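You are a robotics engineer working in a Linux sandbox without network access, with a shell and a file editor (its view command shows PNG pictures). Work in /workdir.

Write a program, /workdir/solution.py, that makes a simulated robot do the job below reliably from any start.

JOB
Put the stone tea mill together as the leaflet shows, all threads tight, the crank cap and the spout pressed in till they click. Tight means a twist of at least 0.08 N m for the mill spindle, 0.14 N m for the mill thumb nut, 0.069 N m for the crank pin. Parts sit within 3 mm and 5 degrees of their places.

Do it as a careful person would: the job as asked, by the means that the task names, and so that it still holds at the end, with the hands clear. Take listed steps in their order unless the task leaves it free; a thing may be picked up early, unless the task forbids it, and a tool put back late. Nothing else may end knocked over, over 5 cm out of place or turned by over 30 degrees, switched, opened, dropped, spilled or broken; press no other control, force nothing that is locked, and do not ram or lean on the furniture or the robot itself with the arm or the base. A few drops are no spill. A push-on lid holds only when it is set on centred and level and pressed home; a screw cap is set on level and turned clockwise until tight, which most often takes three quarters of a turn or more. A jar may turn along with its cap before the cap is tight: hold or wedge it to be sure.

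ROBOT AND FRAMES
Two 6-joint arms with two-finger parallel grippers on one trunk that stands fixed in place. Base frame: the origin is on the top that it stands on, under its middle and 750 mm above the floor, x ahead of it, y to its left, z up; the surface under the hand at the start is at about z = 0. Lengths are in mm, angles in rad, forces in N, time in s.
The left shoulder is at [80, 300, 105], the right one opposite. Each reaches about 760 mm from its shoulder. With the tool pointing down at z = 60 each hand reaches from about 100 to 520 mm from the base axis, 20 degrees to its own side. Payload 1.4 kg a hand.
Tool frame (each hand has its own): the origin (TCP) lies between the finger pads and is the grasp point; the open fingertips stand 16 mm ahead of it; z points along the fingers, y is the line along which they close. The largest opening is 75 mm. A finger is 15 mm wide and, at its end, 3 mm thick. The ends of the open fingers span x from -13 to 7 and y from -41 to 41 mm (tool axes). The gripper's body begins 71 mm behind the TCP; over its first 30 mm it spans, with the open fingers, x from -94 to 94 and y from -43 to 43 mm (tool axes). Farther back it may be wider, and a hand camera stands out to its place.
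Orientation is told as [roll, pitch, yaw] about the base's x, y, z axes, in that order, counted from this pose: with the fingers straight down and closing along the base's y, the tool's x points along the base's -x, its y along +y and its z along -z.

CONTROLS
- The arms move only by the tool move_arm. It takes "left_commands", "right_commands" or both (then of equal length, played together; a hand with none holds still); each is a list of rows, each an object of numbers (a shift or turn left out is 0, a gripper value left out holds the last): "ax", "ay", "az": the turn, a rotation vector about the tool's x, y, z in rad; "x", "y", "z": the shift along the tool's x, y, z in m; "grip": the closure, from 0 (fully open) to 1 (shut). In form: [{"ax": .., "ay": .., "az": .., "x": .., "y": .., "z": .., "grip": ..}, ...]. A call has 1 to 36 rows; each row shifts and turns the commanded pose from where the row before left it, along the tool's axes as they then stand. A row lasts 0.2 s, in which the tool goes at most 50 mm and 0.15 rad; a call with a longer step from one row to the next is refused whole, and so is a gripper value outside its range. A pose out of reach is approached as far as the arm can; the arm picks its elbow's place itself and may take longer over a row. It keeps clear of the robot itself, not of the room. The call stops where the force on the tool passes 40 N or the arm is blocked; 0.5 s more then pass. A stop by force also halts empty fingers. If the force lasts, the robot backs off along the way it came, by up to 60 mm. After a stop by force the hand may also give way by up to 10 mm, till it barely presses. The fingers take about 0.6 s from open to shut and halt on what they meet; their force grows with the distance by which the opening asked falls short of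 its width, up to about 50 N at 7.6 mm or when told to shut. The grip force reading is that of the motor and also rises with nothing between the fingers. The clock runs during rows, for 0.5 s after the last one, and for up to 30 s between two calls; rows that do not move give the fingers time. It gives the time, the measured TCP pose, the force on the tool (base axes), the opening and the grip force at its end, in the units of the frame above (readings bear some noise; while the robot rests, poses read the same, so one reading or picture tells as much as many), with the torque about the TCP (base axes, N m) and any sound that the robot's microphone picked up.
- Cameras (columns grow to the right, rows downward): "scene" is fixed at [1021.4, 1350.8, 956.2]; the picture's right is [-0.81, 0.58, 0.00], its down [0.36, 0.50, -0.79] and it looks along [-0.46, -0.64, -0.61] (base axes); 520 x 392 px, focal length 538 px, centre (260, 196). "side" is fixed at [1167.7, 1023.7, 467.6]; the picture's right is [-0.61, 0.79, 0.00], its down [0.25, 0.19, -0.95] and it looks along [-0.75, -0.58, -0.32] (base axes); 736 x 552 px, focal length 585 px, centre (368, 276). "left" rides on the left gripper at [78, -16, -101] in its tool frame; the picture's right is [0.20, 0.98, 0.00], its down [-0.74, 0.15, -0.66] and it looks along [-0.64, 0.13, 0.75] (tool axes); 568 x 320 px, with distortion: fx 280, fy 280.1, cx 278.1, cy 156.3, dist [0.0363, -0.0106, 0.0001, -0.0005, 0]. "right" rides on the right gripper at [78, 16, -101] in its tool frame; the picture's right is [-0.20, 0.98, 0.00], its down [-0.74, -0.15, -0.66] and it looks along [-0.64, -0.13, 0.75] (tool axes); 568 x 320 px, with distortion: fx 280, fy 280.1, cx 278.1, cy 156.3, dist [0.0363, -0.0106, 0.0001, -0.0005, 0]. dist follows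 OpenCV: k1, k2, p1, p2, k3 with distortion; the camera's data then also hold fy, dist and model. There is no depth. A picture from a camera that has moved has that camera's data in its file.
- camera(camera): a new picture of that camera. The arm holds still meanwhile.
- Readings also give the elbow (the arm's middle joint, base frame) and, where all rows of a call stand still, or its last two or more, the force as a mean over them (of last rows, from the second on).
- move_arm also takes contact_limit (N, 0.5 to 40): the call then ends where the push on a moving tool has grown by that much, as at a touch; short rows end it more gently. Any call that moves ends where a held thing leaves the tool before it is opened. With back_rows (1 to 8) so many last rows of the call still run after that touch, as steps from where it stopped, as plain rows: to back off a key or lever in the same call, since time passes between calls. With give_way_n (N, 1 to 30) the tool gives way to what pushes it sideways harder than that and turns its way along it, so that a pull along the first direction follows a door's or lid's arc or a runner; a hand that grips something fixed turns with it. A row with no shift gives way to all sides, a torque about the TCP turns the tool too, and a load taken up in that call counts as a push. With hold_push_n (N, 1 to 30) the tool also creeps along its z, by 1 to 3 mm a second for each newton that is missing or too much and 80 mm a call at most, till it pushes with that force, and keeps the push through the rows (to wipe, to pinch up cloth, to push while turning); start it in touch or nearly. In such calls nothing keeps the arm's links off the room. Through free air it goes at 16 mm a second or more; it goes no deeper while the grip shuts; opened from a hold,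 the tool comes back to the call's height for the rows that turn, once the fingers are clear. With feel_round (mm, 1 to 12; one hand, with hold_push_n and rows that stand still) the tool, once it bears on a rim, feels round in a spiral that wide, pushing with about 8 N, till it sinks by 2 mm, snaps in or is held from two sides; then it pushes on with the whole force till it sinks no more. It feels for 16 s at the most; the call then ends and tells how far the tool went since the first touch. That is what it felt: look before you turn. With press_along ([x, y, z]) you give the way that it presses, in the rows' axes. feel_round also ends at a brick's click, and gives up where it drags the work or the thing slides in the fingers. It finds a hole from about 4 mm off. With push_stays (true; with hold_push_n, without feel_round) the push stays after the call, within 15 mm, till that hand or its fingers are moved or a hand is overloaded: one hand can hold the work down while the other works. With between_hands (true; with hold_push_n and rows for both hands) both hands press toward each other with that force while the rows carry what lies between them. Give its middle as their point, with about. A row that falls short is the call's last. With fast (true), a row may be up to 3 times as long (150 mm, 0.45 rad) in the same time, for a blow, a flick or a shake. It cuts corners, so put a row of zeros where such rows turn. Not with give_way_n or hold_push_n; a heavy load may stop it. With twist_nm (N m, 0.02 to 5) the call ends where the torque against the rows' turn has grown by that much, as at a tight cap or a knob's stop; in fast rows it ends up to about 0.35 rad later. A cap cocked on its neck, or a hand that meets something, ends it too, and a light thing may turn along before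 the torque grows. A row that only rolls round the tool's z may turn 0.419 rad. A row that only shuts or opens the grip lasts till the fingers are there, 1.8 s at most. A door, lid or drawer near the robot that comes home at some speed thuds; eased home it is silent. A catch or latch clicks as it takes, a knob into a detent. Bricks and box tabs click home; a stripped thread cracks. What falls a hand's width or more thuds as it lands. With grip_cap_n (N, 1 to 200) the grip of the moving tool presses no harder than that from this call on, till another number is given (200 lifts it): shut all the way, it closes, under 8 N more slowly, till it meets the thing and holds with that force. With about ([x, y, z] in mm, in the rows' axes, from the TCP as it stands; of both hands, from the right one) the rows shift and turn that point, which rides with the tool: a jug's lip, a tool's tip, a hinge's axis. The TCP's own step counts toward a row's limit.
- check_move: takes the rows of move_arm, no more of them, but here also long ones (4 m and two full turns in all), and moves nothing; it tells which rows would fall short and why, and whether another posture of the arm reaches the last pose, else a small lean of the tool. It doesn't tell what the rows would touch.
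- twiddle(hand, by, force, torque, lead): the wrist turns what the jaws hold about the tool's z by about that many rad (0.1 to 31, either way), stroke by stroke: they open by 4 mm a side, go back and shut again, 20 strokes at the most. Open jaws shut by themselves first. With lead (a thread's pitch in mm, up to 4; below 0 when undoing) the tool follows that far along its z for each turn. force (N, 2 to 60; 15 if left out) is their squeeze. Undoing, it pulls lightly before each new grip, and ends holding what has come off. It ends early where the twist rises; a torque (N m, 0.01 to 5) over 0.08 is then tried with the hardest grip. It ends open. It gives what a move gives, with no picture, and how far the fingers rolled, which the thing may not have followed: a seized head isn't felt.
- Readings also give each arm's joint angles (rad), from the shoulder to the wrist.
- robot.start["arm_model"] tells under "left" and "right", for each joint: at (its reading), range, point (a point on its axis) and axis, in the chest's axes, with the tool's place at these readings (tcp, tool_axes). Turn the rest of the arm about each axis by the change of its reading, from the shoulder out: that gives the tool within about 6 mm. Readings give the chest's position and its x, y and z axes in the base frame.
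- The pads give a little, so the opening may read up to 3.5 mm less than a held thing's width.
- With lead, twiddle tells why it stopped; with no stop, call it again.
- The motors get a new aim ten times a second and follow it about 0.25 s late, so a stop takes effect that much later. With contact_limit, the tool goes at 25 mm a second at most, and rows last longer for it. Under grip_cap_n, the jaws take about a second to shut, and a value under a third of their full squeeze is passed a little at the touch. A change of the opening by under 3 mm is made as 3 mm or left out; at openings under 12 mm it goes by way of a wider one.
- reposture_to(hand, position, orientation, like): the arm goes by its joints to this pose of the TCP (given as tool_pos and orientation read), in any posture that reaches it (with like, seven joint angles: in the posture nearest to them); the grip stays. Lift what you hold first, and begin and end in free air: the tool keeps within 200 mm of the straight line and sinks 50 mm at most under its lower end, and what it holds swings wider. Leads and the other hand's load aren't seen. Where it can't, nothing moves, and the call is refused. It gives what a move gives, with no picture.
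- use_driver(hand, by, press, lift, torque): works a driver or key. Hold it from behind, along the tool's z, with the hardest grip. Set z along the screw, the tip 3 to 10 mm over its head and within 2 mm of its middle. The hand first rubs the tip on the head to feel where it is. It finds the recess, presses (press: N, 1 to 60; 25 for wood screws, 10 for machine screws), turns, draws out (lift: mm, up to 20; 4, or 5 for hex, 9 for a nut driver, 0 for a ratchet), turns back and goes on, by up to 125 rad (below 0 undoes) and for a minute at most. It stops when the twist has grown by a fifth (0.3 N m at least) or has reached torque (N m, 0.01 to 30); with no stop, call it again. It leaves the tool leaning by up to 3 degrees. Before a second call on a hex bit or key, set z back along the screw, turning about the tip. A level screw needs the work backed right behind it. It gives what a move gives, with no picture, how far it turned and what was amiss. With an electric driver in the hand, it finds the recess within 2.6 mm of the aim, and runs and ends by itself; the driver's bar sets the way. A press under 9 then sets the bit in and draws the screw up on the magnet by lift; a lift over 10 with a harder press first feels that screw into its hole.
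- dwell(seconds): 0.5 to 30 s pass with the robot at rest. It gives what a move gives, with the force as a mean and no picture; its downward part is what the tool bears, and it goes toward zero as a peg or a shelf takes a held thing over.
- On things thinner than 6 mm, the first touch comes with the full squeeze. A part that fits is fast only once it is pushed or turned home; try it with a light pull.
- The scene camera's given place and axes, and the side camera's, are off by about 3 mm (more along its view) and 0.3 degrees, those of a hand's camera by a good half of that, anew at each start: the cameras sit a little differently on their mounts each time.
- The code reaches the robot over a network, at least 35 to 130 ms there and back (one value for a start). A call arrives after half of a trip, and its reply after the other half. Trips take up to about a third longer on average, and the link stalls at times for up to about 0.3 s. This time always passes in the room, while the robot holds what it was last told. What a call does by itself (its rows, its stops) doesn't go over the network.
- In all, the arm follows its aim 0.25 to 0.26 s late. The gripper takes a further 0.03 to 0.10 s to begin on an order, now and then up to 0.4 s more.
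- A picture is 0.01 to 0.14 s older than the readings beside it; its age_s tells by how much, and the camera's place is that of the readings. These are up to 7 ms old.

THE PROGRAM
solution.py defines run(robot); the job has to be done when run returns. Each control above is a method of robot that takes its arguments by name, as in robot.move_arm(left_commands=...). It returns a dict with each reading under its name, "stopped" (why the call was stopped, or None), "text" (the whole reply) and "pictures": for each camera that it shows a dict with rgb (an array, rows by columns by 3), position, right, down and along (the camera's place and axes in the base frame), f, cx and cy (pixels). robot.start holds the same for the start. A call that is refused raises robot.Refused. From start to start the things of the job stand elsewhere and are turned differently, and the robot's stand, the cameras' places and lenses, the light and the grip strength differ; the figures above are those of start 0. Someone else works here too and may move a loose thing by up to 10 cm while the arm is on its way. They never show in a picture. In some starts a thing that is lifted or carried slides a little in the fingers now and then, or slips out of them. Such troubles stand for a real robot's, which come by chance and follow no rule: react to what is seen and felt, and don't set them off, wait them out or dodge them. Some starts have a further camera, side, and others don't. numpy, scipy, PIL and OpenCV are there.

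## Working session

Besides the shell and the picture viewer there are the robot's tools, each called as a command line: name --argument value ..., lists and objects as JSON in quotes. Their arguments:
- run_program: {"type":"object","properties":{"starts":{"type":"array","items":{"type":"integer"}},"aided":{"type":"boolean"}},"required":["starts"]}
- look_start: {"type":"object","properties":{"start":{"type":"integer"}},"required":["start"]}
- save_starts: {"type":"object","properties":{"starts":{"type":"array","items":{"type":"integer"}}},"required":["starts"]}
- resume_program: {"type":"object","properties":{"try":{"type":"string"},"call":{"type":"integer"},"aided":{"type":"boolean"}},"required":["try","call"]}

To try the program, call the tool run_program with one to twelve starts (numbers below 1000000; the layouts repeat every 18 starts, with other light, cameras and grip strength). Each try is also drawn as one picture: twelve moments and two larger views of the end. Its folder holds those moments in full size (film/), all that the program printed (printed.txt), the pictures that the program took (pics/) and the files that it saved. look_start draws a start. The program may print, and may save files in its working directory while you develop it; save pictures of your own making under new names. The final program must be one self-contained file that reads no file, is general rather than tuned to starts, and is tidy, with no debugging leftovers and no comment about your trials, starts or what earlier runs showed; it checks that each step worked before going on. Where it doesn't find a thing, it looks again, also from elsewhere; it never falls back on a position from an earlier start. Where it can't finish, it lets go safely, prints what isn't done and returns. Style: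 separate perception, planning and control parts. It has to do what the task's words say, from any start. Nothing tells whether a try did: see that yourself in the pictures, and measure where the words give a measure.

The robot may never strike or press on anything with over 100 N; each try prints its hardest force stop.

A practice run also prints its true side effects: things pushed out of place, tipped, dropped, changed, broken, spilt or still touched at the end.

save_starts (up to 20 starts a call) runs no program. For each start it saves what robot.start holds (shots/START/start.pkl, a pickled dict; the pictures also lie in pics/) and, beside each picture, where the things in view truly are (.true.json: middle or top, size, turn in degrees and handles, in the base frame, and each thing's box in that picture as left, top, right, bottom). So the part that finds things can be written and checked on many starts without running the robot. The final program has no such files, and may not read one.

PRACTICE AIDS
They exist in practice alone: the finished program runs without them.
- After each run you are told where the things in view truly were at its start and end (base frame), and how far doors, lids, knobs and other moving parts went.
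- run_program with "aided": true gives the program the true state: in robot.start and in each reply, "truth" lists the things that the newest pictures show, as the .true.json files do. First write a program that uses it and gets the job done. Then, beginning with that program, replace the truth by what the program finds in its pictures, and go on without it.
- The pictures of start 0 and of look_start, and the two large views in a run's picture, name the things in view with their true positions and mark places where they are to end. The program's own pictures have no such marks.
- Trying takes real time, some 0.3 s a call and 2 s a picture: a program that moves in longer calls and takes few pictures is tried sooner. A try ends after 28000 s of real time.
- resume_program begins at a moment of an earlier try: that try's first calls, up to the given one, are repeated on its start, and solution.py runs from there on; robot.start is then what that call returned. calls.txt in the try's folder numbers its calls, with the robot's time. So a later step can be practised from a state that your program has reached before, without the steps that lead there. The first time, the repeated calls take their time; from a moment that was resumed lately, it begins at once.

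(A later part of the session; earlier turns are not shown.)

```bash
cd /workdir; cat src/40_planning.py; cat src/50_control.py
```

```text
# ======================================================================================================
# Planning
# ======================================================================================================

@dataclass(frozen=True)
class Step:
    """One step of the leaflet. The heights clear, mouth and rest count from the part's seat."""

    name: str
    host: str           # what the part goes on
    seat: tuple         # its place in the host's frame
    width: float        # across the fingers
    tip: float          # the fingertips stay so far above its foot
    clear: float        # from this height it comes straight down
    mouth: float        # here the close fit begins
    rest: float = 0.0   # here it stops when only set on
    force: float = 35.0
    prepare: str = ""   # what is done before it is fetched
    finish: str = ""    # what is done once it is set on
    weight: float = 0.0
    out: float = 0.0    # it comes down so far out from the mill's axis, and is then pushed in
    snug: bool = False  # it falls off unless it is pressed on while held


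STEPS = (
    Step("mill spindle", "mill base", (0, 0, 100), 13.7, 18, 30, 10.2, 6, 45, finish="screw"),
    Step("brass sleeve", "mill spindle", (0, 0, 0), 21.5, 16, 72, 45),
    Step("runner stone", "mill spindle", (0, 0, 0), 42.6, 33, 72, 40, force=200, finish="align", weight=5.9),
    Step("mill thumb nut", "mill spindle", (0, 0, 47.5), 26, 2.5, 31, 11.8, 6.5, 35, finish="screw"),
    Step("crank pin", "crank", (-80.6, 0, 26), 11.8, 28, 28, 9, 6, 38, finish="screw"),
    Step("crank grip", "crank pin", (0, 0, 12.3), 23.6, 20, 66, 44),
    Step("crank cap", "crank pin", (0, 0, 56.8), 19.6, 3, 28, 8.3, 1, 200, finish="press", snug=True),
    Step("copper hopper", "runner stone", (0, 0, 31.6), 60, 29, 45, 14.5, force=25, prepare="align"),
    Step("hopper lid", "copper hopper", (0, 0, 43.3), 19.6, 18, 25, 7, force=25),
    Step("powder bowl", "mill base", (124, 0, 12), 58, 17, 64, 5.5, force=30, prepare="swing"),
    Step("powder sieve", "powder bowl", (0, 0, 27.5), 58, 7.5, 25, 6, force=25),
    Step(SPOUT, "mill base", (81.3, 0, 65.3), 22, 1.5, 24, 14.3, 1, 30, "swing", "press", out=2.5),
)
RUNNER, LID, BOWL, SIEVE, LAST = STEPS[2], *STEPS[8:]

PAD, TIP = np.array([-2.5, 0.0, 6.0]), np.array([1.0, 0.0, 15.2])
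POLE = [(12 - 0.3 * z, 0, z, 36) for z in range(120, 650, 45)]
LEANS = np.arange(-25, 56, 10) * DEG
AZIMUTHS = np.arange(-180, 180, 15) * DEG
LEAST_ROOM, LEAST_MARGIN, BARRED = 3.0, 0.05, 15.0
WIDE, NARROW = 24.0, 14.0  # by how much the open fingers stand wider than a part
PIVOT, CORNER = shift(x=-85), np.array([150.0, 82.0, 7.0])


def hold(tip, lean):
    """The tool's pose in a part's frame, leaning over from -x, with the fingertips at the height tip."""
    height = tip + 9.2 * np.cos(lean) + (8.8 if lean > 0 else 1.8) * abs(np.sin(lean))
    return pose(turn((0, -lean, 0)) @ DOWN, (0, 0, height)) @ shift(*-PAD)


def spins(angles):
    return np.array([upright(yaw=angle) for angle in angles])


def pointing(ways):
    """The tool's poses with its shut fingertips on the origin, for each azimuth, lean and lean to the side."""
    return np.array([upright(yaw=azimuth) @ pose(turn((side, 0, 0)) @ turn((0, -lean, 0)) @ DOWN) @ shift(*-TIP)
                     for azimuth, lean, side in ways])


def opening(width, play=WIDE):
    return min(width + play, FULL_GAP)


def arm_pose(arm, heading, radius, height, lean):
    """A tool's pose in the plane of the arm; the heading counts away from the robot's middle."""
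    side = np.sign(arm.kinematics.base[1])
    return upright(*arm.kinematics.base, 0, side * heading) @ pose(turn((0, -lean, 0)) @ DOWN, (radius, 0, height))


def rest_pose(arm):
    return arm_pose(arm, 20 * DEG, 290, 330, 50 * DEG)


def lookouts(arm):
    """Poses high over the table from which the hand's camera looks down."""
    poses = []
    for place in ((230, 250, 22 * DEG), (280, 280, 30 * DEG), (280, 340, 42 * DEG), (280, 400, 55 * DEG),
                  (350, 400, 55 * DEG)):
        angles = arm.kinematics.solve(arm_pose(arm, 0, *place))[0]
        for wrist in itertools.product((-45, -25, 0, 25, 45), (-105, -80, -50, 0, 50, 80, 105)):
            poses.append(arm.kinematics.forward(angles + np.r_[0, 0, 0, 0, wrist] * DEG)[0])
    base = shift(*arm.kinematics.base)
    headings = spins(np.arange(-75, 76, 15) * DEG)[:, None]
    return (base @ headings @ inverse(base) @ np.array(poses)).reshape(-1, 4, 4)


def table_points(arms, step=30):
    """Points spread over the table where an arm reaches."""
    x, y = np.mgrid[-20:700:step, -950:951:step].reshape(2, -1)
    radius = np.min([np.hypot(x - arm.kinematics.base[0], y - arm.kinematics.base[1]) for arm in arms], 0)
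    return np.c_[x, y, 0 * x + 20.0][(radius > 100) & (radius < 620) & (np.hypot(x, y) > 80)]


class Room:
    """What one arm has to keep clear of while the other rests. What it carries counts as part of the hand."""

    def __init__(self, scene, arm, other, ignore=()):
        self.arm = arm
        things = [thing for thing in scene.known if thing not in ignore]
        self.load = [carry(inverse(arm.pose) @ thing.pose, thing.corners) for thing in things
                     if thing.rides_on(arm.tool)]
        self.solids = [(thing.shape, inverse(thing.pose), carry(thing.pose, thing.middle), thing.size)
                       for thing in things if not thing.rides_on(arm.tool)]
        self.feet = [(shape, shift(*-place), place + 50 * UP, 130)
                     for shape, place in robot_feet(one.kinematics.base for one in (arm, other))]
        hand, parked = hand_spheres(FULL_GAP, other.mount), rest_pose(other)
        hand = hand[hand[:, 3] > 10]
        links = other.kinematics.spheres(other.kinematics.solve(parked[None])[0])[0] + (0, 0, 0, 6)
        self.robot = np.vstack([POLE, links, np.c_[carry(parked, hand[:, :3]), hand[:, 3] + 10], (*parked[:3, 3], 60)])

    @staticmethod
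    def _keep_off(free, points, radii, solids):
        """Lessen the room round each sphere to what the solids leave it."""
        for shape, to_local, middle, size in solids:
            near = np.nonzero(((points - middle) ** 2).sum(-1) < (size + radii + 30) ** 2)
            if len(near[0]):
                local = carry(to_local, points[near])
                free[near] = np.minimum(free[near], np.min([s.distance(local) for s in shape], 0) - radii[near[1]])

    def judge(self, tools, gap, carried=False):
        """For each pose: the room left round hand and arm (mm), and the joints' margin (rad)."""
        angles, margin = self.arm.tool.angles_for(tools)
        room, reached = np.zeros(len(tools)), np.flatnonzero(margin > -0.1)
        hand = hand_spheres(gap, self.arm.mount)
        hand = np.vstack([hand] + [np.c_[corners, np.zeros(len(corners))] for corners in self.load * carried])
        points = hand[:, :3] @ tools[reached, :3, :3].transpose(0, 2, 1) + tools[reached, None, :3, 3]
        links = self.arm.kinematics.spheres(angles[reached])
        points, radii = np.concatenate([points, links[..., :3]], 1), np.r_[hand[:, 3], np.full(links.shape[1], 50.0)]
        free, own = points[..., 2] - radii, slice(len(hand))
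        self._keep_off(free, points, radii, self.solids)
        self._keep_off(free[:, own], points[:, own], radii[own], self.feet)
        upper_arm = links[:, None, :3] - (0, 0, 0, 8)
        for spheres, bulk in ((self.robot, radii > 10), (upper_arm, np.flatnonzero(radii[own] > 10))):
            apart = np.linalg.norm(points[:, bulk, None] - spheres[..., :3], axis=-1) - spheres[..., 3]
            free[:, bulk] = np.minimum(free[:, bulk], apart.min(-1) - radii[bulk])
        room[reached] = free.min(1)
        return room, margin

    def cost(self, tools, gap, offsets, pressing=False):
        """How awkward each pose is, together with those that lie by the offsets above it and behind it. A hand
        that presses needs play in the wrist, which bends under the load. To graze something is a last resort."""
        shape, tools = tools.shape[:-2], tools.reshape(-1, 4, 4)
        cost, fit = np.full(len(tools), np.inf), np.arange(len(tools))
        least = np.full((2, len(tools)), np.inf)
        for rise, back in offsets:
            judged = self.judge(shift(z=rise) @ tools[fit] @ shift(z=-back), gap)
            least[:, fit] = np.minimum(least[:, fit], judged)
            fit = np.flatnonzero((least[0] >= -1) & (least[1] >= LEAST_MARGIN))
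        angles, (room, margin) = self.arm.tool.angles_for(tools[fit])[0], least[:, fit]
        cost[fit] = (4 / room.clip(LEAST_ROOM, 20)) ** 2 + (0.07 / margin) ** 2 + 0.15 * angles[:, 5] ** 2
        cost[fit] += (room < LEAST_ROOM) * (BARRED + 4 * (LEAST_ROOM - room))
        cost[fit] += 8 * pressing * np.maximum(angles[:, 3] + 0.35 - self.arm.kinematics.high[3], 0)
        for failed, penalty in self.arm.failures:
            alike = (tools[:, :3, :3] * failed[:3, :3]).sum((1, 2)) > 1 + 2 * np.cos(20 * DEG)
            cost += penalty * (alike & (np.linalg.norm(tools[:, :3, 3] - failed[:3, 3], axis=1) < 40))
        return cost.reshape(shape)

    def route(self, start, goal, gap):
        """Ways through the joints' space between two poses, the best first, each as the true poses to pass."""
        ways = []
        for stops in itertools.product([start], self._exits(start, gap), self._exits(goal, gap), [goal]):
            angles = self.arm.tool.angles_for(np.array(stops))[0]
            ways.append((np.abs(np.diff(angles, axis=0)).max(1).sum(), stops, angles))
        tight = []
        for _, stops, angles in sorted(ways, key=lambda way: way[0]):
            tools = np.array([self.arm.kinematics.forward(a + share * (b - a))[0] for a, b in zip(angles, angles[1:])
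                              for share in np.linspace(0, 1, 2 + int(np.abs(b - a).max() / 0.05))])
            drift = (start - tools[0], goal - tools[-1])
            tools += drift[0] + np.linspace(0, 1, len(tools))[:, None, None] * (drift[1] - drift[0])
            room = self.judge(tools, gap, carried=True)[0]
            from_ends = [np.linalg.norm(tools[:, :3, 3] - tools[end, :3, 3], axis=1) for end in (0, -1)]
            wanted = np.minimum(25, np.minimum(room[0] + 0.3 * from_ends[0], room[-1] + 0.3 * from_ends[1]) - 3)
            shortfall = (wanted - room).max()
            if shortfall <= 0:
                yield stops[1:]
            elif room.min() >= min(room[0] - 1, room[-1] - 1, 8):
                tight.append((shortfall, stops[1:]))
        yield from (stops for _, stops in sorted(tight, key=lambda way: way[0]))

    def backed(self, tool, most):
        """The pose drawn back along the fingers, as far as the arm reaches."""
        options = np.array([tool @ shift(z=-back) for back in np.linspace(most, 10, 7)])
        return options[np.argmax(np.r_[self.arm.tool.angles_for(options[:-1])[1] > LEAST_MARGIN, True])]

    def _exits(self, tool, gap):
        """Poses by which to leave or to come to a pose: higher ones, tipped outward as far as the arm needs."""
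        outward = unit(np.r_[tool[:2, 3] - self.arm.kinematics.base, 0])
        exits = [tool]
        for rise, out in itertools.product((70, 150, 250), (0, -100, 70)):
            place = tool[:3, 3] + rise * UP + out * outward
            options = np.array([pose(turn(np.cross(outward, UP) * tip) @ tool[:3, :3], place)
                                for tip in np.arange(0, 0.9, 0.1)])
            room, margin = self.judge(options, gap)
            exits += list(options[(margin > LEAST_MARGIN) & (room > 10)][:1])
        return exits


@dataclass
class Transfer:
    """One carry of a part: the arm, the tool's pose in the part's frame, the part's width across the fingers,
    their opening, and where the part is put down on the way (None: it goes straight to its seat)."""

    cost: float
    arm: "Arm"
    grasp: np.ndarray
    width: float
    gap: float
    stop: np.ndarray = None


class Planner:
    TAKE = ((0, 0), (0, 25), (0, 50), (30, 0))

    def __init__(self, scene, arms, finder):
        self.scene, self.arms, self.finder, self.mill = scene, arms, finder, scene["mill base"]

    def room(self, arm, *ignore):
        other, = (one for one in self.arms if one is not arm)
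        return Room(self.scene, arm, other, ignore)

    def viewpoint(self, points, worths, seen, detail, active):
        """The arm and the pose whose picture adds most to how well (0 to 1) the points have been seen, and how
        well it shows each. detail is the wanted number of pixels to a millimetre."""
        options, floor = [], 0 if self.scene["leaflet"].trust == Thing.SURE else 320
        for arm in self.arms:
            tools = lookouts(arm)
            room, margin = self.room(arm).judge(tools, FULL_GAP, carried=True)
            tools = tools[(room > 35) & (margin > 0.1) & (tools[:, 2, 3] > floor)]
            if not len(tools):
                continue
            cameras = tools @ arm.mount
            quality = np.array([arm.lens.sharpness(camera, points) for camera in cameras]).clip(0, detail) / detail
            way = np.abs(arm.tool.angles_for(tools)[0] - arm.tool.angles).max(1) + 4 * (active not in (arm, None))
            effort = 1 + way / 12 + sum(penalty * (np.linalg.norm(tools[:, :3, 3] - failed[:3, 3], axis=1) < 130)
                                        for failed, penalty in arm.failures) / 3
            for k in np.argsort(-np.maximum(quality - seen, 0) @ worths / effort)[:12]:
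                shown = quality[k] * self.scene.open_to(cameras[k, :3, 3], points)
                options.append((np.maximum(shown - seen, 0) @ worths / effort[k], arm, tools[k], shown))
        if not options:
            raise Stuck("no arm has room to look round")
        return max(options, key=lambda option: option[0])[1:]

    def close_up(self, places, active):
        """The arm and the pose from which to see the first of some things well, and the others if possible.
        Each is given with the pose at which it is looked for."""
        clouds = [carry(frame, thing.outline) for thing, frame in places]
        worths = np.concatenate([np.full(len(cloud), (0.25 if number else 1) / len(cloud))
                                 for number, cloud in enumerate(clouds)])
        return self.viewpoint(np.vstack(clouds), worths, 0, 1.4, active)[:2]

    def seat(self, step):
        place = self.scene[step.host].pose @ shift(*step.seat)
        return upright(*place[:3, 3], yaw_of(self.mill.pose))

    def _favour(self, arm):
        """The arm on the far side from the mill is less welcome."""
        return 0.5 * (arm.kinematics.base[1] * self.mill.pose[1, 3] < 0)

    @staticmethod
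    def _holds(step):
        """The tool's poses in a part's frame, and their demerits."""
        if step.name != SPOUT:
            return np.array([hold(step.tip, lean) for lean in LEANS]), (LEANS - 20 * DEG) ** 2
        ways = list(itertools.product((-15, 0, 17, 22, 27), (0, np.pi), np.arange(-35, 36, 5) * DEG))
< truncated lines 271-424 >
...rs, turn_vector(thing.pose[:3, :3]))
        for rest, drop, spot in itertools.product([*thing.rests, as_held], (0, 5, 12), self.free_spots(thing)):
            stops = shift(*spot + drop * UP) @ spins(AZIMUTHS) @ rest
            costs = room.cost(stops @ inverse(thing.local), opening(arm.gap), self.TAKE)
            if costs.min() < BARRED:
                return stops[costs.argmin()]
        raise Stuck(f"there is no room to put the {thing.name} down")

    def poke(self, step):
        """The arm and the pose in which its shut fingertips stand on top of a part that is to be pressed in.
        On the spout they lie across both walls."""
        thing, options = self.scene[step.name], []
        point, azimuths = (0, 0, 16), AZIMUTHS
        if step.name == SPOUT:
            point, azimuths = (-3, 0, 12), np.array([-110, -100, -90, -80, -70, 70, 80, 90, 100, 110]) * DEG
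        ways = list(itertools.product(azimuths, np.arange(5, 41, 5) * DEG, np.arange(-30, 31, 10) * DEG))
        demerits = np.array([3 * (lean - 20 * DEG) ** 2 + 3 * side ** 2 for _, lean, side in ways])
        tools = shift(*point) @ pointing(ways)
        for arm in self.arms:
            costs = self.room(arm, thing).cost(self.seat(step) @ tools, 0, ((4, 0), (20, 0), (20, 25)), True) + demerits
            options.append((costs.min() + self._favour(arm), arm, tools[costs.argmin()]))
        cost, arm, tool = min(options, key=lambda option: option[0])
        if not np.isfinite(cost):
            raise Stuck(f"no arm can press on the {thing.name}")
        return arm, tool

    @contextmanager
    def _swung(self, angle):
        """Suppose the mill turned about its back."""
        before = self.scene.state
        self.mill.loosen(np.zeros(6), self.mill.local @ PIVOT, np.r_[0, 0, 0, 0, 0, angle])
        yield
        self.scene.state = before

    def swing(self):
        """By how much the mill has to be turned for a hand to bring the spout to its seat with ease."""
        scene, mill, options = self.scene, self.mill, [(np.inf, 0.0)]
        holds, demerits = self._holds(LAST)
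        for angle in np.arange(-45, 46, 3) * DEG:
            with self._swung(angle):
                others = [thing for thing in scene.found if not thing.parent and thing is not mill]
                gaps = np.array([min(one.distance(carry(another.pose, another.outline)).min()
                                     for one, another in itertools.permutations((mill, other))) for other in others])
                for step in (BOWL, SIEVE):
                    scene[step.name].put(scene[step.host], shift(*step.seat), np.zeros(6))
                cost = min((self._landing_costs(self.room(arm, scene[SPOUT]), LAST, holds)[:, 0] + demerits).min()
                           for arm in self.arms)
            if abs(angle) > DEG:
                cost += 1.5 + 4 * abs(angle) + 0.1 * np.maximum(15 - gaps, 0).sum()
            options += [(cost, angle)] * bool(np.isfinite(cost))
        return min(options)[1]

    def shove(self, angle):
        """The arm that turns the mill by this angle with its shut fingers, and the tool's pose in the mill's
        frame, with the fingertips against the board's side near its front. They should meet it first, or the
        fingers would ride up its edge."""
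        ways = np.array(list(itertools.product(np.arange(-180, 180, 7.5), range(-5, 61, 5), range(-40, 41, 5)))) * DEG
        tools, way = pointing(ways), np.sign(angle)
        hand = hand_spheres(0, self.arms[0].mount)
        points = hand[hand[:, 3] <= 0, :3] @ tools[:, :3, :3].transpose(0, 2, 1) + tools[:, None, :3, 3]
        low, high = (np.where((points[..., 2] > a) & (points[..., 2] < b), way * points[..., 1], -99).max(1)
                     for a, b in ((-9, 4), (8, 20)))
        awkward = (ways[:, 1] - 15 * DEG) ** 2 + ways[:, 2] ** 2 + 2 * np.maximum(high - low + 1, 0)
        choices = list(itertools.product(np.flatnonzero(high < low + 1.5), (0, 25, 50)))
        demerits = np.array([awkward[k] + back / 30 for k, back in choices])
        tools = np.array([shift(CORNER[0] - back, -way * (CORNER[1] + low[k]), CORNER[2]) @ tools[k]
                          for k, back in choices])
        options = []
        for arm in self.arms:
            near = shift(y=-16 * way) @ tools
            costs = demerits + self.room(arm).cost(self.mill.pose @ near, 0, ((0, 0), (20, 0), (20, 30)), True)
            for share in (0.5, 1):
                with self._swung(share * angle):
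                    costs += self.room(arm).cost(self.mill.pose @ near, 0, ((0, 0), (20, 0)), True)
            options.append((costs.min(), arm, tools[costs.argmin()]))
        cost, arm, tool = min(options, key=lambda option: option[0])
        if not np.isfinite(cost):
            raise Stuck("no arm can turn the mill")
        return arm, tool

    def strokes(self, step):
        """The best way to turn a seated part: the arm, the lean, and the least and greatest azimuth."""
        thing, options = self.scene[step.name], []
        for arm in self.arms:
            room, place = self.room(arm, thing), thing.pose[:3, 3]
            x, y = place[:2] - arm.kinematics.base
            azimuths = np.arctan2(y, x) + np.arange(-95, 96, 5) * DEG
            for lean in np.arange(10, 51, 5) * DEG:
                tools = shift(*place) @ spins(azimuths) @ hold(step.tip, lean)
                fit = room.cost(tools, step.width + 18, ((0, 0), (-step.rest / 2, 0), (8, 0))) < BARRED
                fit &= np.isfinite(room.cost(tools[[len(tools) // 2]], step.width + 18, ((0, 35),)))
                ends = np.flatnonzero(np.diff(np.r_[0, fit, 0])).reshape(-1, 2)
                bias = -1.4 * self._favour(arm) - 2 * lean
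                options += [(azimuths[b - 1] - azimuths[a] + bias, arm, lean, azimuths[a + 1], azimuths[b - 2])
                            for a, b in ends if b - a > 8]
        if not options:
            raise Stuck(f"no arm can turn the {step.name}")
        return max(options, key=lambda option: option[0])[1:]
# ======================================================================================================
# Control
# ======================================================================================================

class Arm:
    """One arm. Goals are true poses; the commands and readings behind them stay in here."""

    STIFFNESS = np.array([80, 80, 80, 10, 10, 10]) * 1000.0
    MOST_STRAIN = 20.0

    def __init__(self, robot, side, scene):
        self.robot, self.side = robot, side
        self.lift, self.lift_point, self.clicked, self.shut = 0.0, PAD, False, False
        self.reply, self.aim, self.failures = robot.start, None, []
        self.kinematics = Kinematics(robot.start, side)
        self.command = self._reading()
        self.tool = Tool(scene.estimate, self.kinematics, self.command)
        self.mount, self.pictures = inverse(self.command) @ picture_pose(robot.start["pictures"][side]), 1
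        self.camera = Frame(scene.estimate)
        self.camera.put(self.tool, self.mount, spread(1.5, 1.8, 0.004, 0.004))
        self.lens = View(robot.start["pictures"][side], self.camera, hand_shape(FULL_GAP))
        self.fingers = Thing(scene.estimate, "fingers", finger_shape(FULL_GAP))
        self.fingers.put(self.tool, np.eye(4), spread(0.2, 0.3, 0, 0))

    def sense(self, name):
        return np.array(self.reply[f"{self.side}_{name}"], float)

    def _reading(self):
        return pose(Rotation.from_euler("xyz", self.sense("orientation")).as_matrix() @ DOWN, self.sense("tool_pos"))

    @property
    def pose(self):
        return self.tool.pose

    @property
    def gap(self):
        return float(self.sense("finger_gap"))

    @property
    def holds(self):
        """Whether something keeps the closing fingers apart."""
        return self.shut and self.gap > 2.5

    def spans(self, width):
        """Whether the fingers stand as they would on a thing of this width."""
        return abs(self.gap + 1 - width) < 4

    def view(self):
        picture = self.robot.camera(camera=self.side)["pictures"][self.side]
        self.pictures += 1
        self.mount = blend(self.mount, inverse(self._reading()) @ picture_pose(picture), 1 / self.pictures)
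        self.tool.read(picture_pose(picture) @ inverse(self.mount))
        return View(picture, self.camera, hand_shape(self.gap))

    def _rows(self, commands):
        rows = []
        for before, after in zip([self.command] + commands, commands):
            step = inverse(before) @ after
            values = np.r_[step[:3, 3] / 1000, turn_vector(step[:3, :3])]
            rows.append(dict(zip(("x", "y", "z", "ax", "ay", "az"), values.tolist())))
        return rows

    def attempt(self, commands, gaps=None, **options):
        """Send commanded poses, with finger openings by row number. Return why it stopped early, or None."""
        for first in range(0, len(commands), 36):
            batch = commands[first:first + 36]
            rows = self._rows(batch)
            for number, gap in (gaps or {}).items():
                if first <= number < first + 36:
                    rows[number - first]["grip"], self.shut = float(np.clip(1 - gap / FULL_GAP, 0, 1)), gap == 0
            try:
                self.reply = self.robot.move_arm(**{f"{self.side}_commands": rows}, **options)
            except self.robot.Refused as refusal:
                return f"refused a move ({refusal})"
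            self.tool.read(self._reading())
            self.command = batch[-1]
            self.clicked |= bool(re.search(r"heard:.*(click|snap)", self.reply["text"]))
            if self.reply["stopped"]:
                self.command, self.lift = self.tool.reading, 0.0
                return self.reply["stopped"]
            if "out of reach" in self.reply["text"]:
                self.command = self.slack
                if separation(self.command, batch[-1])[0] > 12:
                    return "is at the end of its reach"
        return None

    def play(self, commands, gaps=None, **options):
        why = self.attempt(commands, gaps, **options)
        if why:
            raise (Trouble if "left the tool" in why else Blocked)(f"the {self.side} arm {why}")

    def allows(self, commands):
        """Whether the robot would follow these commands all the way."""
        some = [commands[k] for k in np.unique(np.linspace(0, len(commands) - 1, 30).round().astype(int))]
        try:
            return "fall short" not in self.robot.check_move(**{f"{self.side}_commands": self._rows(some)})["text"]
        except self.robot.Refused:
            return True

    def open(self, gap):
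        self.play([self.command], {0: gap})

    def close(self, force):
        self.play([self.command], {0: 0.0}, grip_cap_n=force)

    def pause(self):
        """Wait till the hand and its fingers have come to rest."""
        for _ in range(4):
            gap = self.gap
            self.play([self.command] * 3)
            if abs(self.gap - gap) < 1:
                break

    def _yield(self, angles, lift):
        """By how much the commands have to lead the joints for the hand to bear an upward force."""
        tool, points, axes = self.kinematics.forward(angles)
        return (np.cross(carry(tool, self.lift_point) - points, lift * UP) * axes).sum(1) / self.STIFFNESS

    def _posture(self, angles):
        """The command for joint angles, as far as their ranges allow."""
        return self.kinematics.forward(np.clip(angles, self.kinematics.low + 0.01, self.kinematics.high - 0.01))[0]

    @property
    def slack(self):
        """The command under which the hand stays where it is and bears nothing but its load."""
        return self._posture(self.tool.angles + self._yield(self.tool.angles, self.lift))

    @property
    def strain(self):
        """How far the hand is kept from where the command would bring it."""
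        return separation(self.command, self.slack)[0]

    def relax(self):
        self.play(straight(self.command, self.slack, 15))

    def resync(self):
        """In free air a large lag means that a stop has left the robot with another command than noted here."""
        distance, angle = separation(self.command, self.slack)
        if distance > 11 or angle > 0.05:
            self.command = self.slack

    def bearing(self, lift, point=None):
        """Commands by which the hand, where it is, takes up a weight (below 0: presses down) at a tool point."""
        angles = self.kinematics.solve(self.command)[0] - self._yield(self.tool.angles, self.lift)
        self.lift, self.lift_point = lift, self.lift_point if point is None else point
        return straight(self.command, self._posture(angles + self._yield(self.tool.angles, lift)), 8)

    def joint_path(self, stops, pace=42.0):
        """Commands that take the load past the true poses, pace apart at most, with the joints turning evenly."""
        angles = self.kinematics.solve(np.array([self.command] + [self.tool.reading_for(stop) for stop in stops]))[0]
        angles[1:] += [self._yield(row, self.tool.load) for row in angles[1:]]
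        commands = []
        for a, b in zip(angles, angles[1:]):
            count = int(np.ceil(np.abs(b - a).max() / 0.14))
            while count:
                shares = np.r_[0, np.arange(count + 1) + 0.5, count + 1] / (count + 1)
                poses = [self.kinematics.forward(a + share * (b - a))[0] for share in shares]
                excess = max(max(length / pace, swing / 0.13) for length, swing in map(separation, poses, poses[1:]))
                if excess <= 1:
                    commands += poses[1:] if np.abs(b - a).max() > 0.005 else []
                    break
                count = int(np.ceil(count * excess))
        return commands or [self.command]

    def command_for(self, goal):
        """The command that brings the hand to a true pose, if the arm lags behind it as it does now."""
        commanded, wanted = self.kinematics.solve(np.array([self.command, self.tool.reading_for(goal)]))[0]
        return self._posture(commanded + wanted - self.tool.angles)

    def go(self, goal, step=20.0, **options):
        """Move straight to a pose."""
        self.play(straight(self.command, self.command_for(goal), step), **options)

    def slide(self, offset, step=10.0, **options):
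        self.play(straight(self.command, shift(*offset) @ self.command, step), **options)

    def settle(self, goal, point, across, along, tries=3):
        """Nudge the hand until a point of the tool is where it would be at the goal."""
        for _ in range(tries):
            miss = carry(goal, point) - carry(self.pose, point)
            if np.hypot(*miss[:2]) < across and abs(miss[2]) < along:
                break
            if self.strain > self.MOST_STRAIN:
                raise Trouble(f"something is in the {self.side} hand's way")
            self.slide(miss * (1, 1, abs(miss[2]) > along))
```

```bash
cd /workdir; cat dev/ed.py; ls tmp/*.py | wc -l; grep -n "def \|^[A-Z]" src/00_head.py; cat tmp/p16.py 2>/dev/null | head -40; ls keep; sed -n 1,200p runs/030_start96/log.txt | grep -c scan; for s in runs/030_start*; do echo -n "$(basename $s) scans $(grep -c ' scan ' $s/log.txt) first-step-at $(grep -m1 -B1 '=====' $s/log.txt | head -1 | cut -c1-4); "; done
```

```text
"""tiny editing helpers"""
class File:
    def __init__(s,p): s.p='/workdir/'+p; s.t=open(s.p).read()
    def rep(s,a,b,n=1):
        assert s.t.count(a)>=1,('missing',a[:70]); assert n==0 or s.t.count(a)==n,('count',s.t.count(a),a[:70]); s.t=s.t.replace(a,b); return s
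    def between(s,a,b,new):
        i=s.t.index(a); j=s.t.index(b,i+len(a)) if b else len(s.t); s.t=s.t[:i]+new+s.t[j:]; return s
    def save(s): open(s.p,'w').write(s.t)
86
3:Perception fits edge models of the parts to the pictures and keeps one Kalman estimate of all poses and
19:UP = np.array([0.0, 0.0, 1.0])
20:DOWN = np.diag([-1.0, 1.0, -1.0])
21:DEG = np.pi / 180
53:def reckoning():
from p14 import *
import lib
def pic(c):
    run,n,name,share=c; sc,v=dump(run,n); t=sc[name]
    if t.rides_on(Tool) or not t.known or t.anchor is None or not t.adrift: return None
    F=finder(sc,v); sc.observe(v,[x for x in sc.in_view(v) if x.trust==2 and x is not t],.5)
    t.stir(.5,.03,.005); sc.choose(v,[t],[(0.1,partial(t.stir,3.5,.1,.03,0))],.45); place=carry(t.pose,t.middle)
    P=Portraits(v,t,place,2); f,lit,mir=P._paint(t.pose[:3,:3]); seen=P.seen[P.inner]
    outside=(blur(f,1.5)<.05)*P.covered[P.inner]+1e-4; behind=blur(seen*outside[...,None],3)/blur(outside,3)[...,None]
    gain=np.clip((f*255*np.arctanh(seen/260)-mir*behind).sum()/(lit.sum()+1),.7,2)
    im=blur(255*np.tanh((gain*lit+mir*behind)/255)+(1-f)*behind,.6)
    x,y=v.pixels(v.camera.pose,place).astype(int); r=int(20*280/np.linalg.norm(place-v.camera.pose[:3,3])); raw=cv2.copyMakeBorder(v.rgb,50,50,50,50,0)[y+50-r:y+50+r,x+50-r:x+50+r]
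    o=np.hstack([cv2.resize(a.astype(np.float32),(150,150),interpolation=cv2.INTER_CUBIC) for a in (raw,im)]).clip(0,255)
    o=(255*(o[...,::-1]/255)**.7).astype(np.uint8).copy(); cv2.putText(o,f'{run[9:]}@{n} e{share} p{P.match(t.pose[:3,:3])[0]:.2f}',(2,12),0,.45,(0,255,255),1); return o
if __name__=='__main__':
    C=[c for c in cases() if c[2]=='mill thumb nut' and c[3]>.3][::2]+[c for c in cases() if c[2]=='crank cap' and (c[3]>.7 or c[0].endswith('t5'))][::2]
    with Pool(2) as Q: R=[r for r in Q.map(pic,C,1) if r is not None]
    cv2.imwrite('/workdir/tmp/o.png',tile(R,4))
029_start0
029_start1
029_start11
029_start12
029_start13
029_start2
029_start3
029_start4
029_start5
029_start7
029_start8
029_start9
030
ev3.pkl
7
030_start100 scans 27 first-step-at   76; 030_start101 scans 9 first-step-at   25; 030_start102 scans 12 first-step-at   30; 030_start103 scans 22 first-step-at   73; 030_start104 scans 8 first-step-at   23; 030_start105 scans 12 first-step-at   39; 030_start106 scans 13 first-step-at   25; 030_start107 scans 12 first-step-at   20; 030_start96 scans 8 first-step-at   21; 030_start97 scans 8 first-step-at   22; 030_start98 scans 23 first-step-at   50; 030_start99 scans 96 first-step-at   97; 
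```

```bash
cd /workdir; L=runs/030_start96/log.txt; a=$(grep -n "===== 9" $L | cut -d: -f1); sed -n "$a,+125p" $L | cut -c1-190
```

```text
===== 9 powder bowl
        plan swing 39 deg cpu1.3
 623 1020.2 l shove.travel         n13 p(411,661,69) lag(-2.6,4.6,4.8) F(2,2,1) Tz-0.02 g0.0/42  
 624        look shove.look       cam(0.3,-0.2,-0.3) leaflet=1.00 
 624        need base=0.83 guesses 0 moved (-0.3,0.2,-0.0) 0.1deg
 625 1021.5 l shove.go             n2  p(408,673,40) lag(-2.4,2.5,4.4) F(-4,-3,0) Tz0.02 g0.0/42  
 626 1022.8 l shove.go             n3  p(409,674,21) lag(-1.4,2.9,5.1) F(4,2,0) Tz-0.02 g0.0/42  
 627 1024.0 l shove.go             n3  p(396,674,18) lag(3.5,3.5,3.0) F(3,1,2) Tz0.00 g0.0/42  
 628 1025.2 l shove.go             n3  p(389,674,18) lag(11.3,3.9,1.5) F(4,1,0) Tz-0.02 g0.0/42  
 629 1026.2 l shove.go             n2  p(389,674,18) lag(20.2,3.7,-0.3) F(4,1,-2) Tz-0.05 g0.0/42  
 630 1027.4 l shove.go             n2  p(388,673,19) lag(28.8,3.1,-2.0) F(6,2,-3) Tz-0.08 g0.0/42  
 631 1028.4 l shove.go             n2  p(387,674,19) lag(38.1,2.8,-3.5) F(8,1,-2) Tz-0.09 g0.0/42  
 632 1029.4 l shove.go             n2  p(387,674,19) lag(46.8,2.6,-4.8) F(8,1,-2) Tz-0.11 g0.0/43  
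 633 1030.4 l shove.go             n2  p(385,675,19) lag(54.7,3.0,-6.3) F(7,-1,-6) Tz-0.15 g0.0/42  
 634 1031.5 l shove.go             n2  p(382,677,21) lag(60.7,4.9,-5.8) F(11,2,-3) Tz-0.13 g0.0/42  
 635 1032.5 l shove.go             n2  p(376,679,24) lag(64.1,8.0,-3.3) F(12,2,-2) Tz-0.12 g0.0/42  
 636 1033.5 l shove.go             n2  p(373,680,24) lag(70.2,10.8,-0.4) F(10,1,-2) Tz-0.16 g0.0/42  
 637 1034.5 l shove.go             n2  p(367,682,26) lag(73.5,15.4,4.2) F(14,2,0) Tz-0.14 g0.0/42  
 638 1035.5 l shove.go             n2  p(366,683,26) lag(81.5,18.8,8.8) F(14,4,-0) Tz-0.13 g0.0/42  
 639 1036.6 l shove.go             n2  p(329,692,26) lag(53.1,31.3,11.2) F(7,4,1) Tz0.00 g0.0/42  
 640 1038.0 l shove.go             n3  p(328,691,25) lag(62.0,38.7,15.2) F(7,3,2) Tz-0.14 g0.0/42  
 641 1039.1 l shove.go             n2  p(328,691,25) lag(69.8,46.4,18.4) F(8,4,2) Tz-0.22 g0.0/42  
 642 1040.1 l shove.go             n2  p(327,691,25) lag(77.2,53.4,20.4) F(12,6,3) Tz-0.14 g0.0/42  
 643 1041.1 l shove.go             n2  p(327,691,25) lag(84.1,60.0,21.6) F(14,6,3) Tz-0.18 g0.0/42  
 644 1042.7 l shove.go             n2  p(338,698,27) lag(103.5,73.6,25.0) F(-0,0,-0) Tz-0.02 g0.0/42 stopped in row 2 (left hand): the arm was blocked (hand on something outside); the comman
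TROUBLE powder bowl | the left arm stopped in row 2 (left hand): the arm was blocked (hand on something outside); the commanded pose | call 644 in inner.swing.shove.go
SAVED t644 call 644 t 1042.7
 645 1043.9 l recover.pause        n3  p(333,692,26) lag(-5.5,-6.3,-1.6) F(0,-0,-0) Tz0.00 g0.0/42  
 646 1045.3 l let_go.go            n4  p(340,666,60) lag(-12.7,-6.0,-8.2) F(-1,-1,-0) Tz-0.02 g0.0/42  
        plan swing 24 deg cpu1.6
 648 1051.1 l shove.travel         n5  p(347,701,71) lag(2.4,-1.4,6.3) F(-1,-2,-0) Tz0.02 g0.0/43  
 649        look shove.look       cam(1.2,-0.8,-0.2) leaflet=0.92 
 649        need base=0.34 guesses 1 moved (0.0,0.0,0.0) 0.0deg
        DOUBT mill base
TROUBLE powder bowl | the mill base isn't where it was | call 649 in inner.swing.shove.look
SAVED t649 call 649 t 1051.1
 650 1052.7 l recover.pause        n3  p(349,701,70) lag(2.5,-1.3,6.4) F(-1,-1,-1) Tz0.04 g0.0/43  
 652 1057.8 l look_out.travel      n16 p(247,570,340) lag(2.8,-2.8,3.9) F(-0,2,3) Tz-0.01 g74.9/0  
 653        scan base!0.84(286,562) board!0.96(352,370) bowl!0.99(433,214) sieve!0.90(320,238) spout!0.95(451,583) cup!1.12(387,-190) leaflet!1.06(-105,714) cup!1.09(399,48) cpu2.3
        plan swing 24 deg cpu1.5
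 655 1068.8 l shove.travel         n16 p(348,713,69) lag(1.0,0.2,5.5) F(3,4,0) Tz0.03 g0.0/12  
 656        look shove.look       cam(0.6,0.0,-0.3) leaflet=1.00 
 656        need base=0.88 guesses 0 moved (0.0,-0.1,-0.1) 0.0deg
 657 1070.1 l shove.go             n2  p(341,728,44) lag(2.9,-1.3,8.6) F(2,-0,0) Tz-0.01 g0.0/12  
 658 1071.3 l shove.go             n3  p(340,729,21) lag(4.2,-0.1,9.8) F(2,0,1) Tz0.02 g0.0/11  
 659 1072.5 l shove.go             n3  p(330,727,18) lag(10.0,3.3,8.3) F(4,4,0) Tz0.04 g0.0/12  
 660 1073.7 l shove.go             n3  p(323,725,18) lag(18.2,8.4,6.6) F(5,3,1) Tz-0.02 g0.0/12  
 661 1074.8 l shove.go             n2  p(322,724,18) lag(25.6,12.3,4.4) F(1,0,-3) Tz-0.10 g0.0/12  
 662 1075.8 l shove.go             n2  p(321,724,19) lag(33.5,16.0,3.0) F(7,4,-2) Tz-0.09 g0.0/12  
 663 1076.9 l shove.go             n2  p(320,724,20) lag(41.6,19.9,2.5) F(9,8,-5) Tz-0.04 g0.0/12  
 664 1077.9 l shove.go             n2  p(319,724,20) lag(49.5,23.6,1.6) F(7,4,-4) Tz-0.10 g0.0/11  
 665 1078.9 l shove.go             n2  p(314,724,22) lag(52.9,27.3,2.6) F(6,5,-4) Tz-0.15 g0.0/12  
 666 1079.9 l shove.go             n2  p(309,724,24) lag(56.5,31.3,5.4) F(7,3,-2) Tz-0.11 g0.0/12  
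 667 1080.9 l shove.go             n2  p(306,724,25) lag(61.7,35.3,9.1) F(8,4,-3) Tz-0.13 g0.0/11  
 668 1082.0 l shove.go             n2  p(292,724,25) lag(56.3,39.8,13.1) F(8,6,1) Tz-0.01 g0.0/11  
 669 1083.0 l shove.go             n2  p(291,724,25) lag(63.6,46.0,17.3) F(8,6,-0) Tz-0.14 g0.0/12  
 670 1084.1 l shove.go             n2  p(276,723,26) lag(56.0,51.2,20.1) F(7,7,2) Tz0.01 g0.0/11  
 671 1085.1 l shove.go             n2  p(268,723,25) lag(55.8,59.0,23.9) F(9,9,3) Tz-0.12 g0.0/11  
 672 1086.2 l shove.go             n2  p(268,723,25) lag(61.5,67.9,26.8) F(7,8,2) Tz-0.13 g0.0/12  
 673 1087.2 l shove.go             n2  p(268,723,25) lag(67.5,76.1,28.7) F(10,11,3) Tz-0.18 g0.0/11  
 674 1088.2 l shove.go             n2  p(267,723,25) lag(73.1,84.1,30.1) F(11,11,3) Tz-0.16 g0.0/11  
 675 1089.7 l shove.go             n2  p(278,734,28) lag(90.2,103.5,34.8) F(-0,1,1) Tz0.02 g0.0/11 stopped in row 2 (left hand): the arm was blocked (hand on something outside); the commande
TROUBLE powder bowl | the left arm stopped in row 2 (left hand): the arm was blocked (hand on something outside); the commanded pose | call 675 in inner.swing.shove.go
SAVED t675 call 675 t 1089.7
 676 1091.0 l recover.pause        n3  p(273,725,26) lag(-5.4,-9.2,-2.8) F(0,-1,-0) Tz0.01 g0.0/12  
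 677 1091.8 l recover.relax        n1  p(272,725,26) lag(-0.5,-0.3,0.2) F(4,4,-1) Tz0.01 g0.0/11  
 678 1093.2 l let_go.go            n4  p(278,691,60) lag(-10.1,-9.3,-7.8) F(2,3,-0) Tz-0.02 g0.0/12  
        plan swing 12 deg cpu2.0
 680 1099.4 l shove.travel         n5  p(296,717,70) lag(-0.1,-0.3,6.2) F(-1,-2,-0) Tz0.03 g0.0/11  
 681        look shove.look       cam(0.8,-0.1,-0.3) leaflet=0.93 
 681        need base=0.85 guesses 0 moved (0.7,6.3,-0.0) 1.2deg
 682 1100.7 l shove.go             n2  p(290,736,42) lag(2.5,0.5,9.1) F(-0,-2,0) Tz0.05 g0.0/12  
 683 1101.9 l shove.go             n3  p(287,733,16) lag(1.7,-0.4,5.6) F(2,2,1) Tz0.00 g0.0/12  
 684 1102.7 l settle.slide         n1  p(288,735,20) lag(1.4,-0.5,5.5) F(1,0,-1) Tz-0.01 g0.0/11  
 685 1103.9 l shove.go             n3  p(274,728,17) lag(1.5,0.3,2.6) F(5,4,0) Tz0.01 g0.0/12  
 686 1105.0 l shove.go             n2  p(273,727,17) lag(9.5,5.3,0.1) F(0,1,-1) Tz-0.02 g0.0/12  
 687 1106.1 l shove.go             n2  p(272,726,18) lag(16.6,9.5,-1.8) F(4,3,-3) Tz-0.04 g0.0/12  
 688 1107.1 l shove.go             n2  p(271,725,19) lag(24.3,13.3,-2.4) F(2,-1,-3) Tz-0.01 g0.0/12  
 689 1108.1 l shove.go             n2  p(271,726,20) lag(32.5,17.8,-2.1) F(6,5,-5) Tz-0.03 g0.0/12  
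 690 1109.1 l shove.go             n2  p(270,726,20) lag(40.1,22.3,-2.4) F(6,4,-4) Tz-0.07 g0.0/12  
 691 1110.2 l shove.go             n2  p(270,726,21) lag(47.5,27.0,-2.6) F(7,5,-4) Tz-0.08 g0.0/11  
 692 1111.2 l shove.go             n2  p(265,725,22) lag(50.8,31.1,-1.6) F(8,4,-2) Tz-0.12 g0.0/12  
 693 1112.2 l shove.go             n2  p(258,724,24) lag(51.6,35.3,1.6) F(5,3,-3) Tz-0.11 g0.0/11  
 694 1113.3 l shove.go             n2  p(256,723,25) lag(57.3,40.9,5.3) F(8,8,1) Tz-0.16 g0.0/11  
 695 1114.3 l shove.go             n2  p(252,723,26) lag(60.9,46.8,9.8) F(10,8,0) Tz-0.11 g0.0/11  
 696 1115.4 l shove.go             n2  p(250,723,26) lag(65.4,52.8,13.6) F(10,9,0) Tz-0.14 g0.0/11  
 697 1116.4 l shove.go             n2  p(249,722,25) lag(71.0,59.0,16.7) F(9,4,2) Tz-0.17 g0.0/11  
 698 1117.5 l shove.go             n2  p(248,722,25) lag(76.3,65.2,18.9) F(9,5,2) Tz-0.19 g0.0/11  
 699 1118.5 l shove.go             n2  p(247,722,25) lag(81.8,71.6,20.9) F(12,7,5) Tz-0.15 g0.0/12  
 700 1119.5 l shove.go             n2  p(183,705,23) lag(24.0,60.7,19.1) F(4,10,6) Tz-0.04 g0.0/12  
 701 1121.2 l shove.relax          n5  p(185,707,24) lag(1.6,2.3,1.1) F(-1,0,-1) Tz0.01 g0.0/12  
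 702 1122.4 l shove.go             n3  p(193,703,20) lag(-0.5,-0.9,1.5) F(-1,-3,-1) Tz-0.02 g0.0/12  
 703 1123.4 l shove.go             n2  p(195,705,44) lag(-0.3,-2.4,0.4) F(0,-0,-0) Tz-0.01 g0.0/12  
 705 1129.7 l look_out.travel      n21 p(333,419,291) lag(1.8,1.7,3.0) F(1,2,3) Tz0.00 g74.5/0  
 706        look inspect.look     cam(-0.1,0.9,-0.2) spout=0.76 leaflet=1.00 
 706        need base=0.92 guesses 0 moved (-6.9,15.2,0.0) 0.2deg
 706        look inspect.look     cam(-0.1,-0.2,-0.0) stone=0.92 crank=0.80 grip=0.85 cap=0.68 hopper=0.89 lid=0.88 
        plan swing 0 deg cpu2.2
        plan transfer left cost 0.8 w58/75 stop False cpu0.2
 708 1137.1 l reach_for.travel     n18 p(428,219,105) lag(3.3,2.8,2.1) F(0,1,0) Tz0.02 g74.5/0  
 709        look reach_for.look   cam(0.0,1.2,0.0) board=1.00 cup=1.00 
 709        need bowl=0.95 guesses 0 moved (-0.1,0.1,0.0) 0.0deg
        fingers fingers=0.37
 710 1138.6 l reach_for.go         n3  p(428,214,61) lag(4.4,0.9,4.2) F(1,0,1) Tz-0.01 g74.5/0  
 711        look reach_for.look   cam(-0.0,0.5,0.3) board=1.00 cup=1.00 
 711        need bowl=0.92 guesses 0 moved (-0.1,0.0,0.0) 0.0deg
 712 1139.8 l reach_for.go         n2  p(429,216,39) lag(4.4,0.9,4.3) F(1,-0,0) Tz0.02 g74.5/0  
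 713 1140.7 l reach_for.go         n1  p(430,214,31) lag(3.8,-0.2,2.7) F(-3,1,-0) Tz-0.03 g74.5/0  
 714 1141.6 l settle.slide         n1  p(430,216,32) lag(3.2,0.3,1.4) F(-0,1,-1) Tz-0.01 g74.5/0  
 715 1143.2 l pick.close           n1  p(430,215,32) lag(3.7,-0.1,1.8) F(-0,-0,1) Tz-0.01 g56.5/26  
 716 1144.8 l pick.lift            n5  p(427,215,43) lag(0.4,-0.2,-3.3) F(-0,1,-2) Tz0.00 g56.5/26  
 717 1145.8 l lift.go              n2  p(432,216,72) lag(2.1,0.3,-3.3) F(-1,1,-2) Tz0.02 g57.6/1  
 718        look pick.look        cam(-0.2,-0.7,-0.2) board=1.00 cup=1.00 
 718        need bowl=0.83 guesses 0 moved (-0.5,-0.5,-0.4) 0.6deg
 721 1156.2 l set_on.travel        n43 p(143,630,115) lag(1.2,-2.2,7.0) F(-0,-0,0) Tz0.00 g56.6/26 rel(-1.5,0.7,71.2)(-0.4,0.4)  
 722        look set_on.look      cam(-0.1,0.0,0.0) leaflet=1.00 
 722        need bowl=0.69 guesses 10 moved (0.1,0.1,0.0) 0.2deg
 722        need base=0.97 guesses 0 moved (0.5,-0.8,0.0) 0.1deg
 722        look set_on.look      cam(-0.0,-0.0,0.1) stone=0.96 
 723 1158.0 l line_up.go           n1  p(142,632,103) lag(0.6,-1.2,6.2) F(0,-0,0) Tz0.01 g56.6/27 rel(1.2,-0.6,59.0)(0.2,0.1)  
 724 1159.2 l line_up.go           n3  p(142,630,57) lag(-0.2,-0.5,7.5) F(-0,2,0) Tz-0.01 g56.6/27 rel(0.7,0.8,12.7)(-0.2,0.1)  
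 725        look set_on.look      cam(-0.2,0.1,-0.4) base=0.83 
 725        need bowl=0.66 guesses 14 moved (-0.0,-0.0,0.3) 0.2deg
 726 1161.3 l line_up.go           n1  p(142,630,52) lag(-0.8,-1.0,7.0) F(-0,-1,-1) Tz0.04 g56.6/26 rel(0.9,0.8,7.8)(-0.1,-0.2)  
 727 1162.1 l settle.slide         n1  p(143,631,51) lag(-0.5,-0.9,6.9) F(0,0,-0) Tz-0.03 g56.6/26 rel(-0.1,-0.3,7.7)(-0.1,-0.1)  
 728 1163.5 l lower.slide          n4  p(143,631,45) lag(-1.0,-0.3,10.3) F(0,2,5) Tz0.04 g56.6/26 rel(0.5,-0.5,0.9)(-0.1,0.0)  
```

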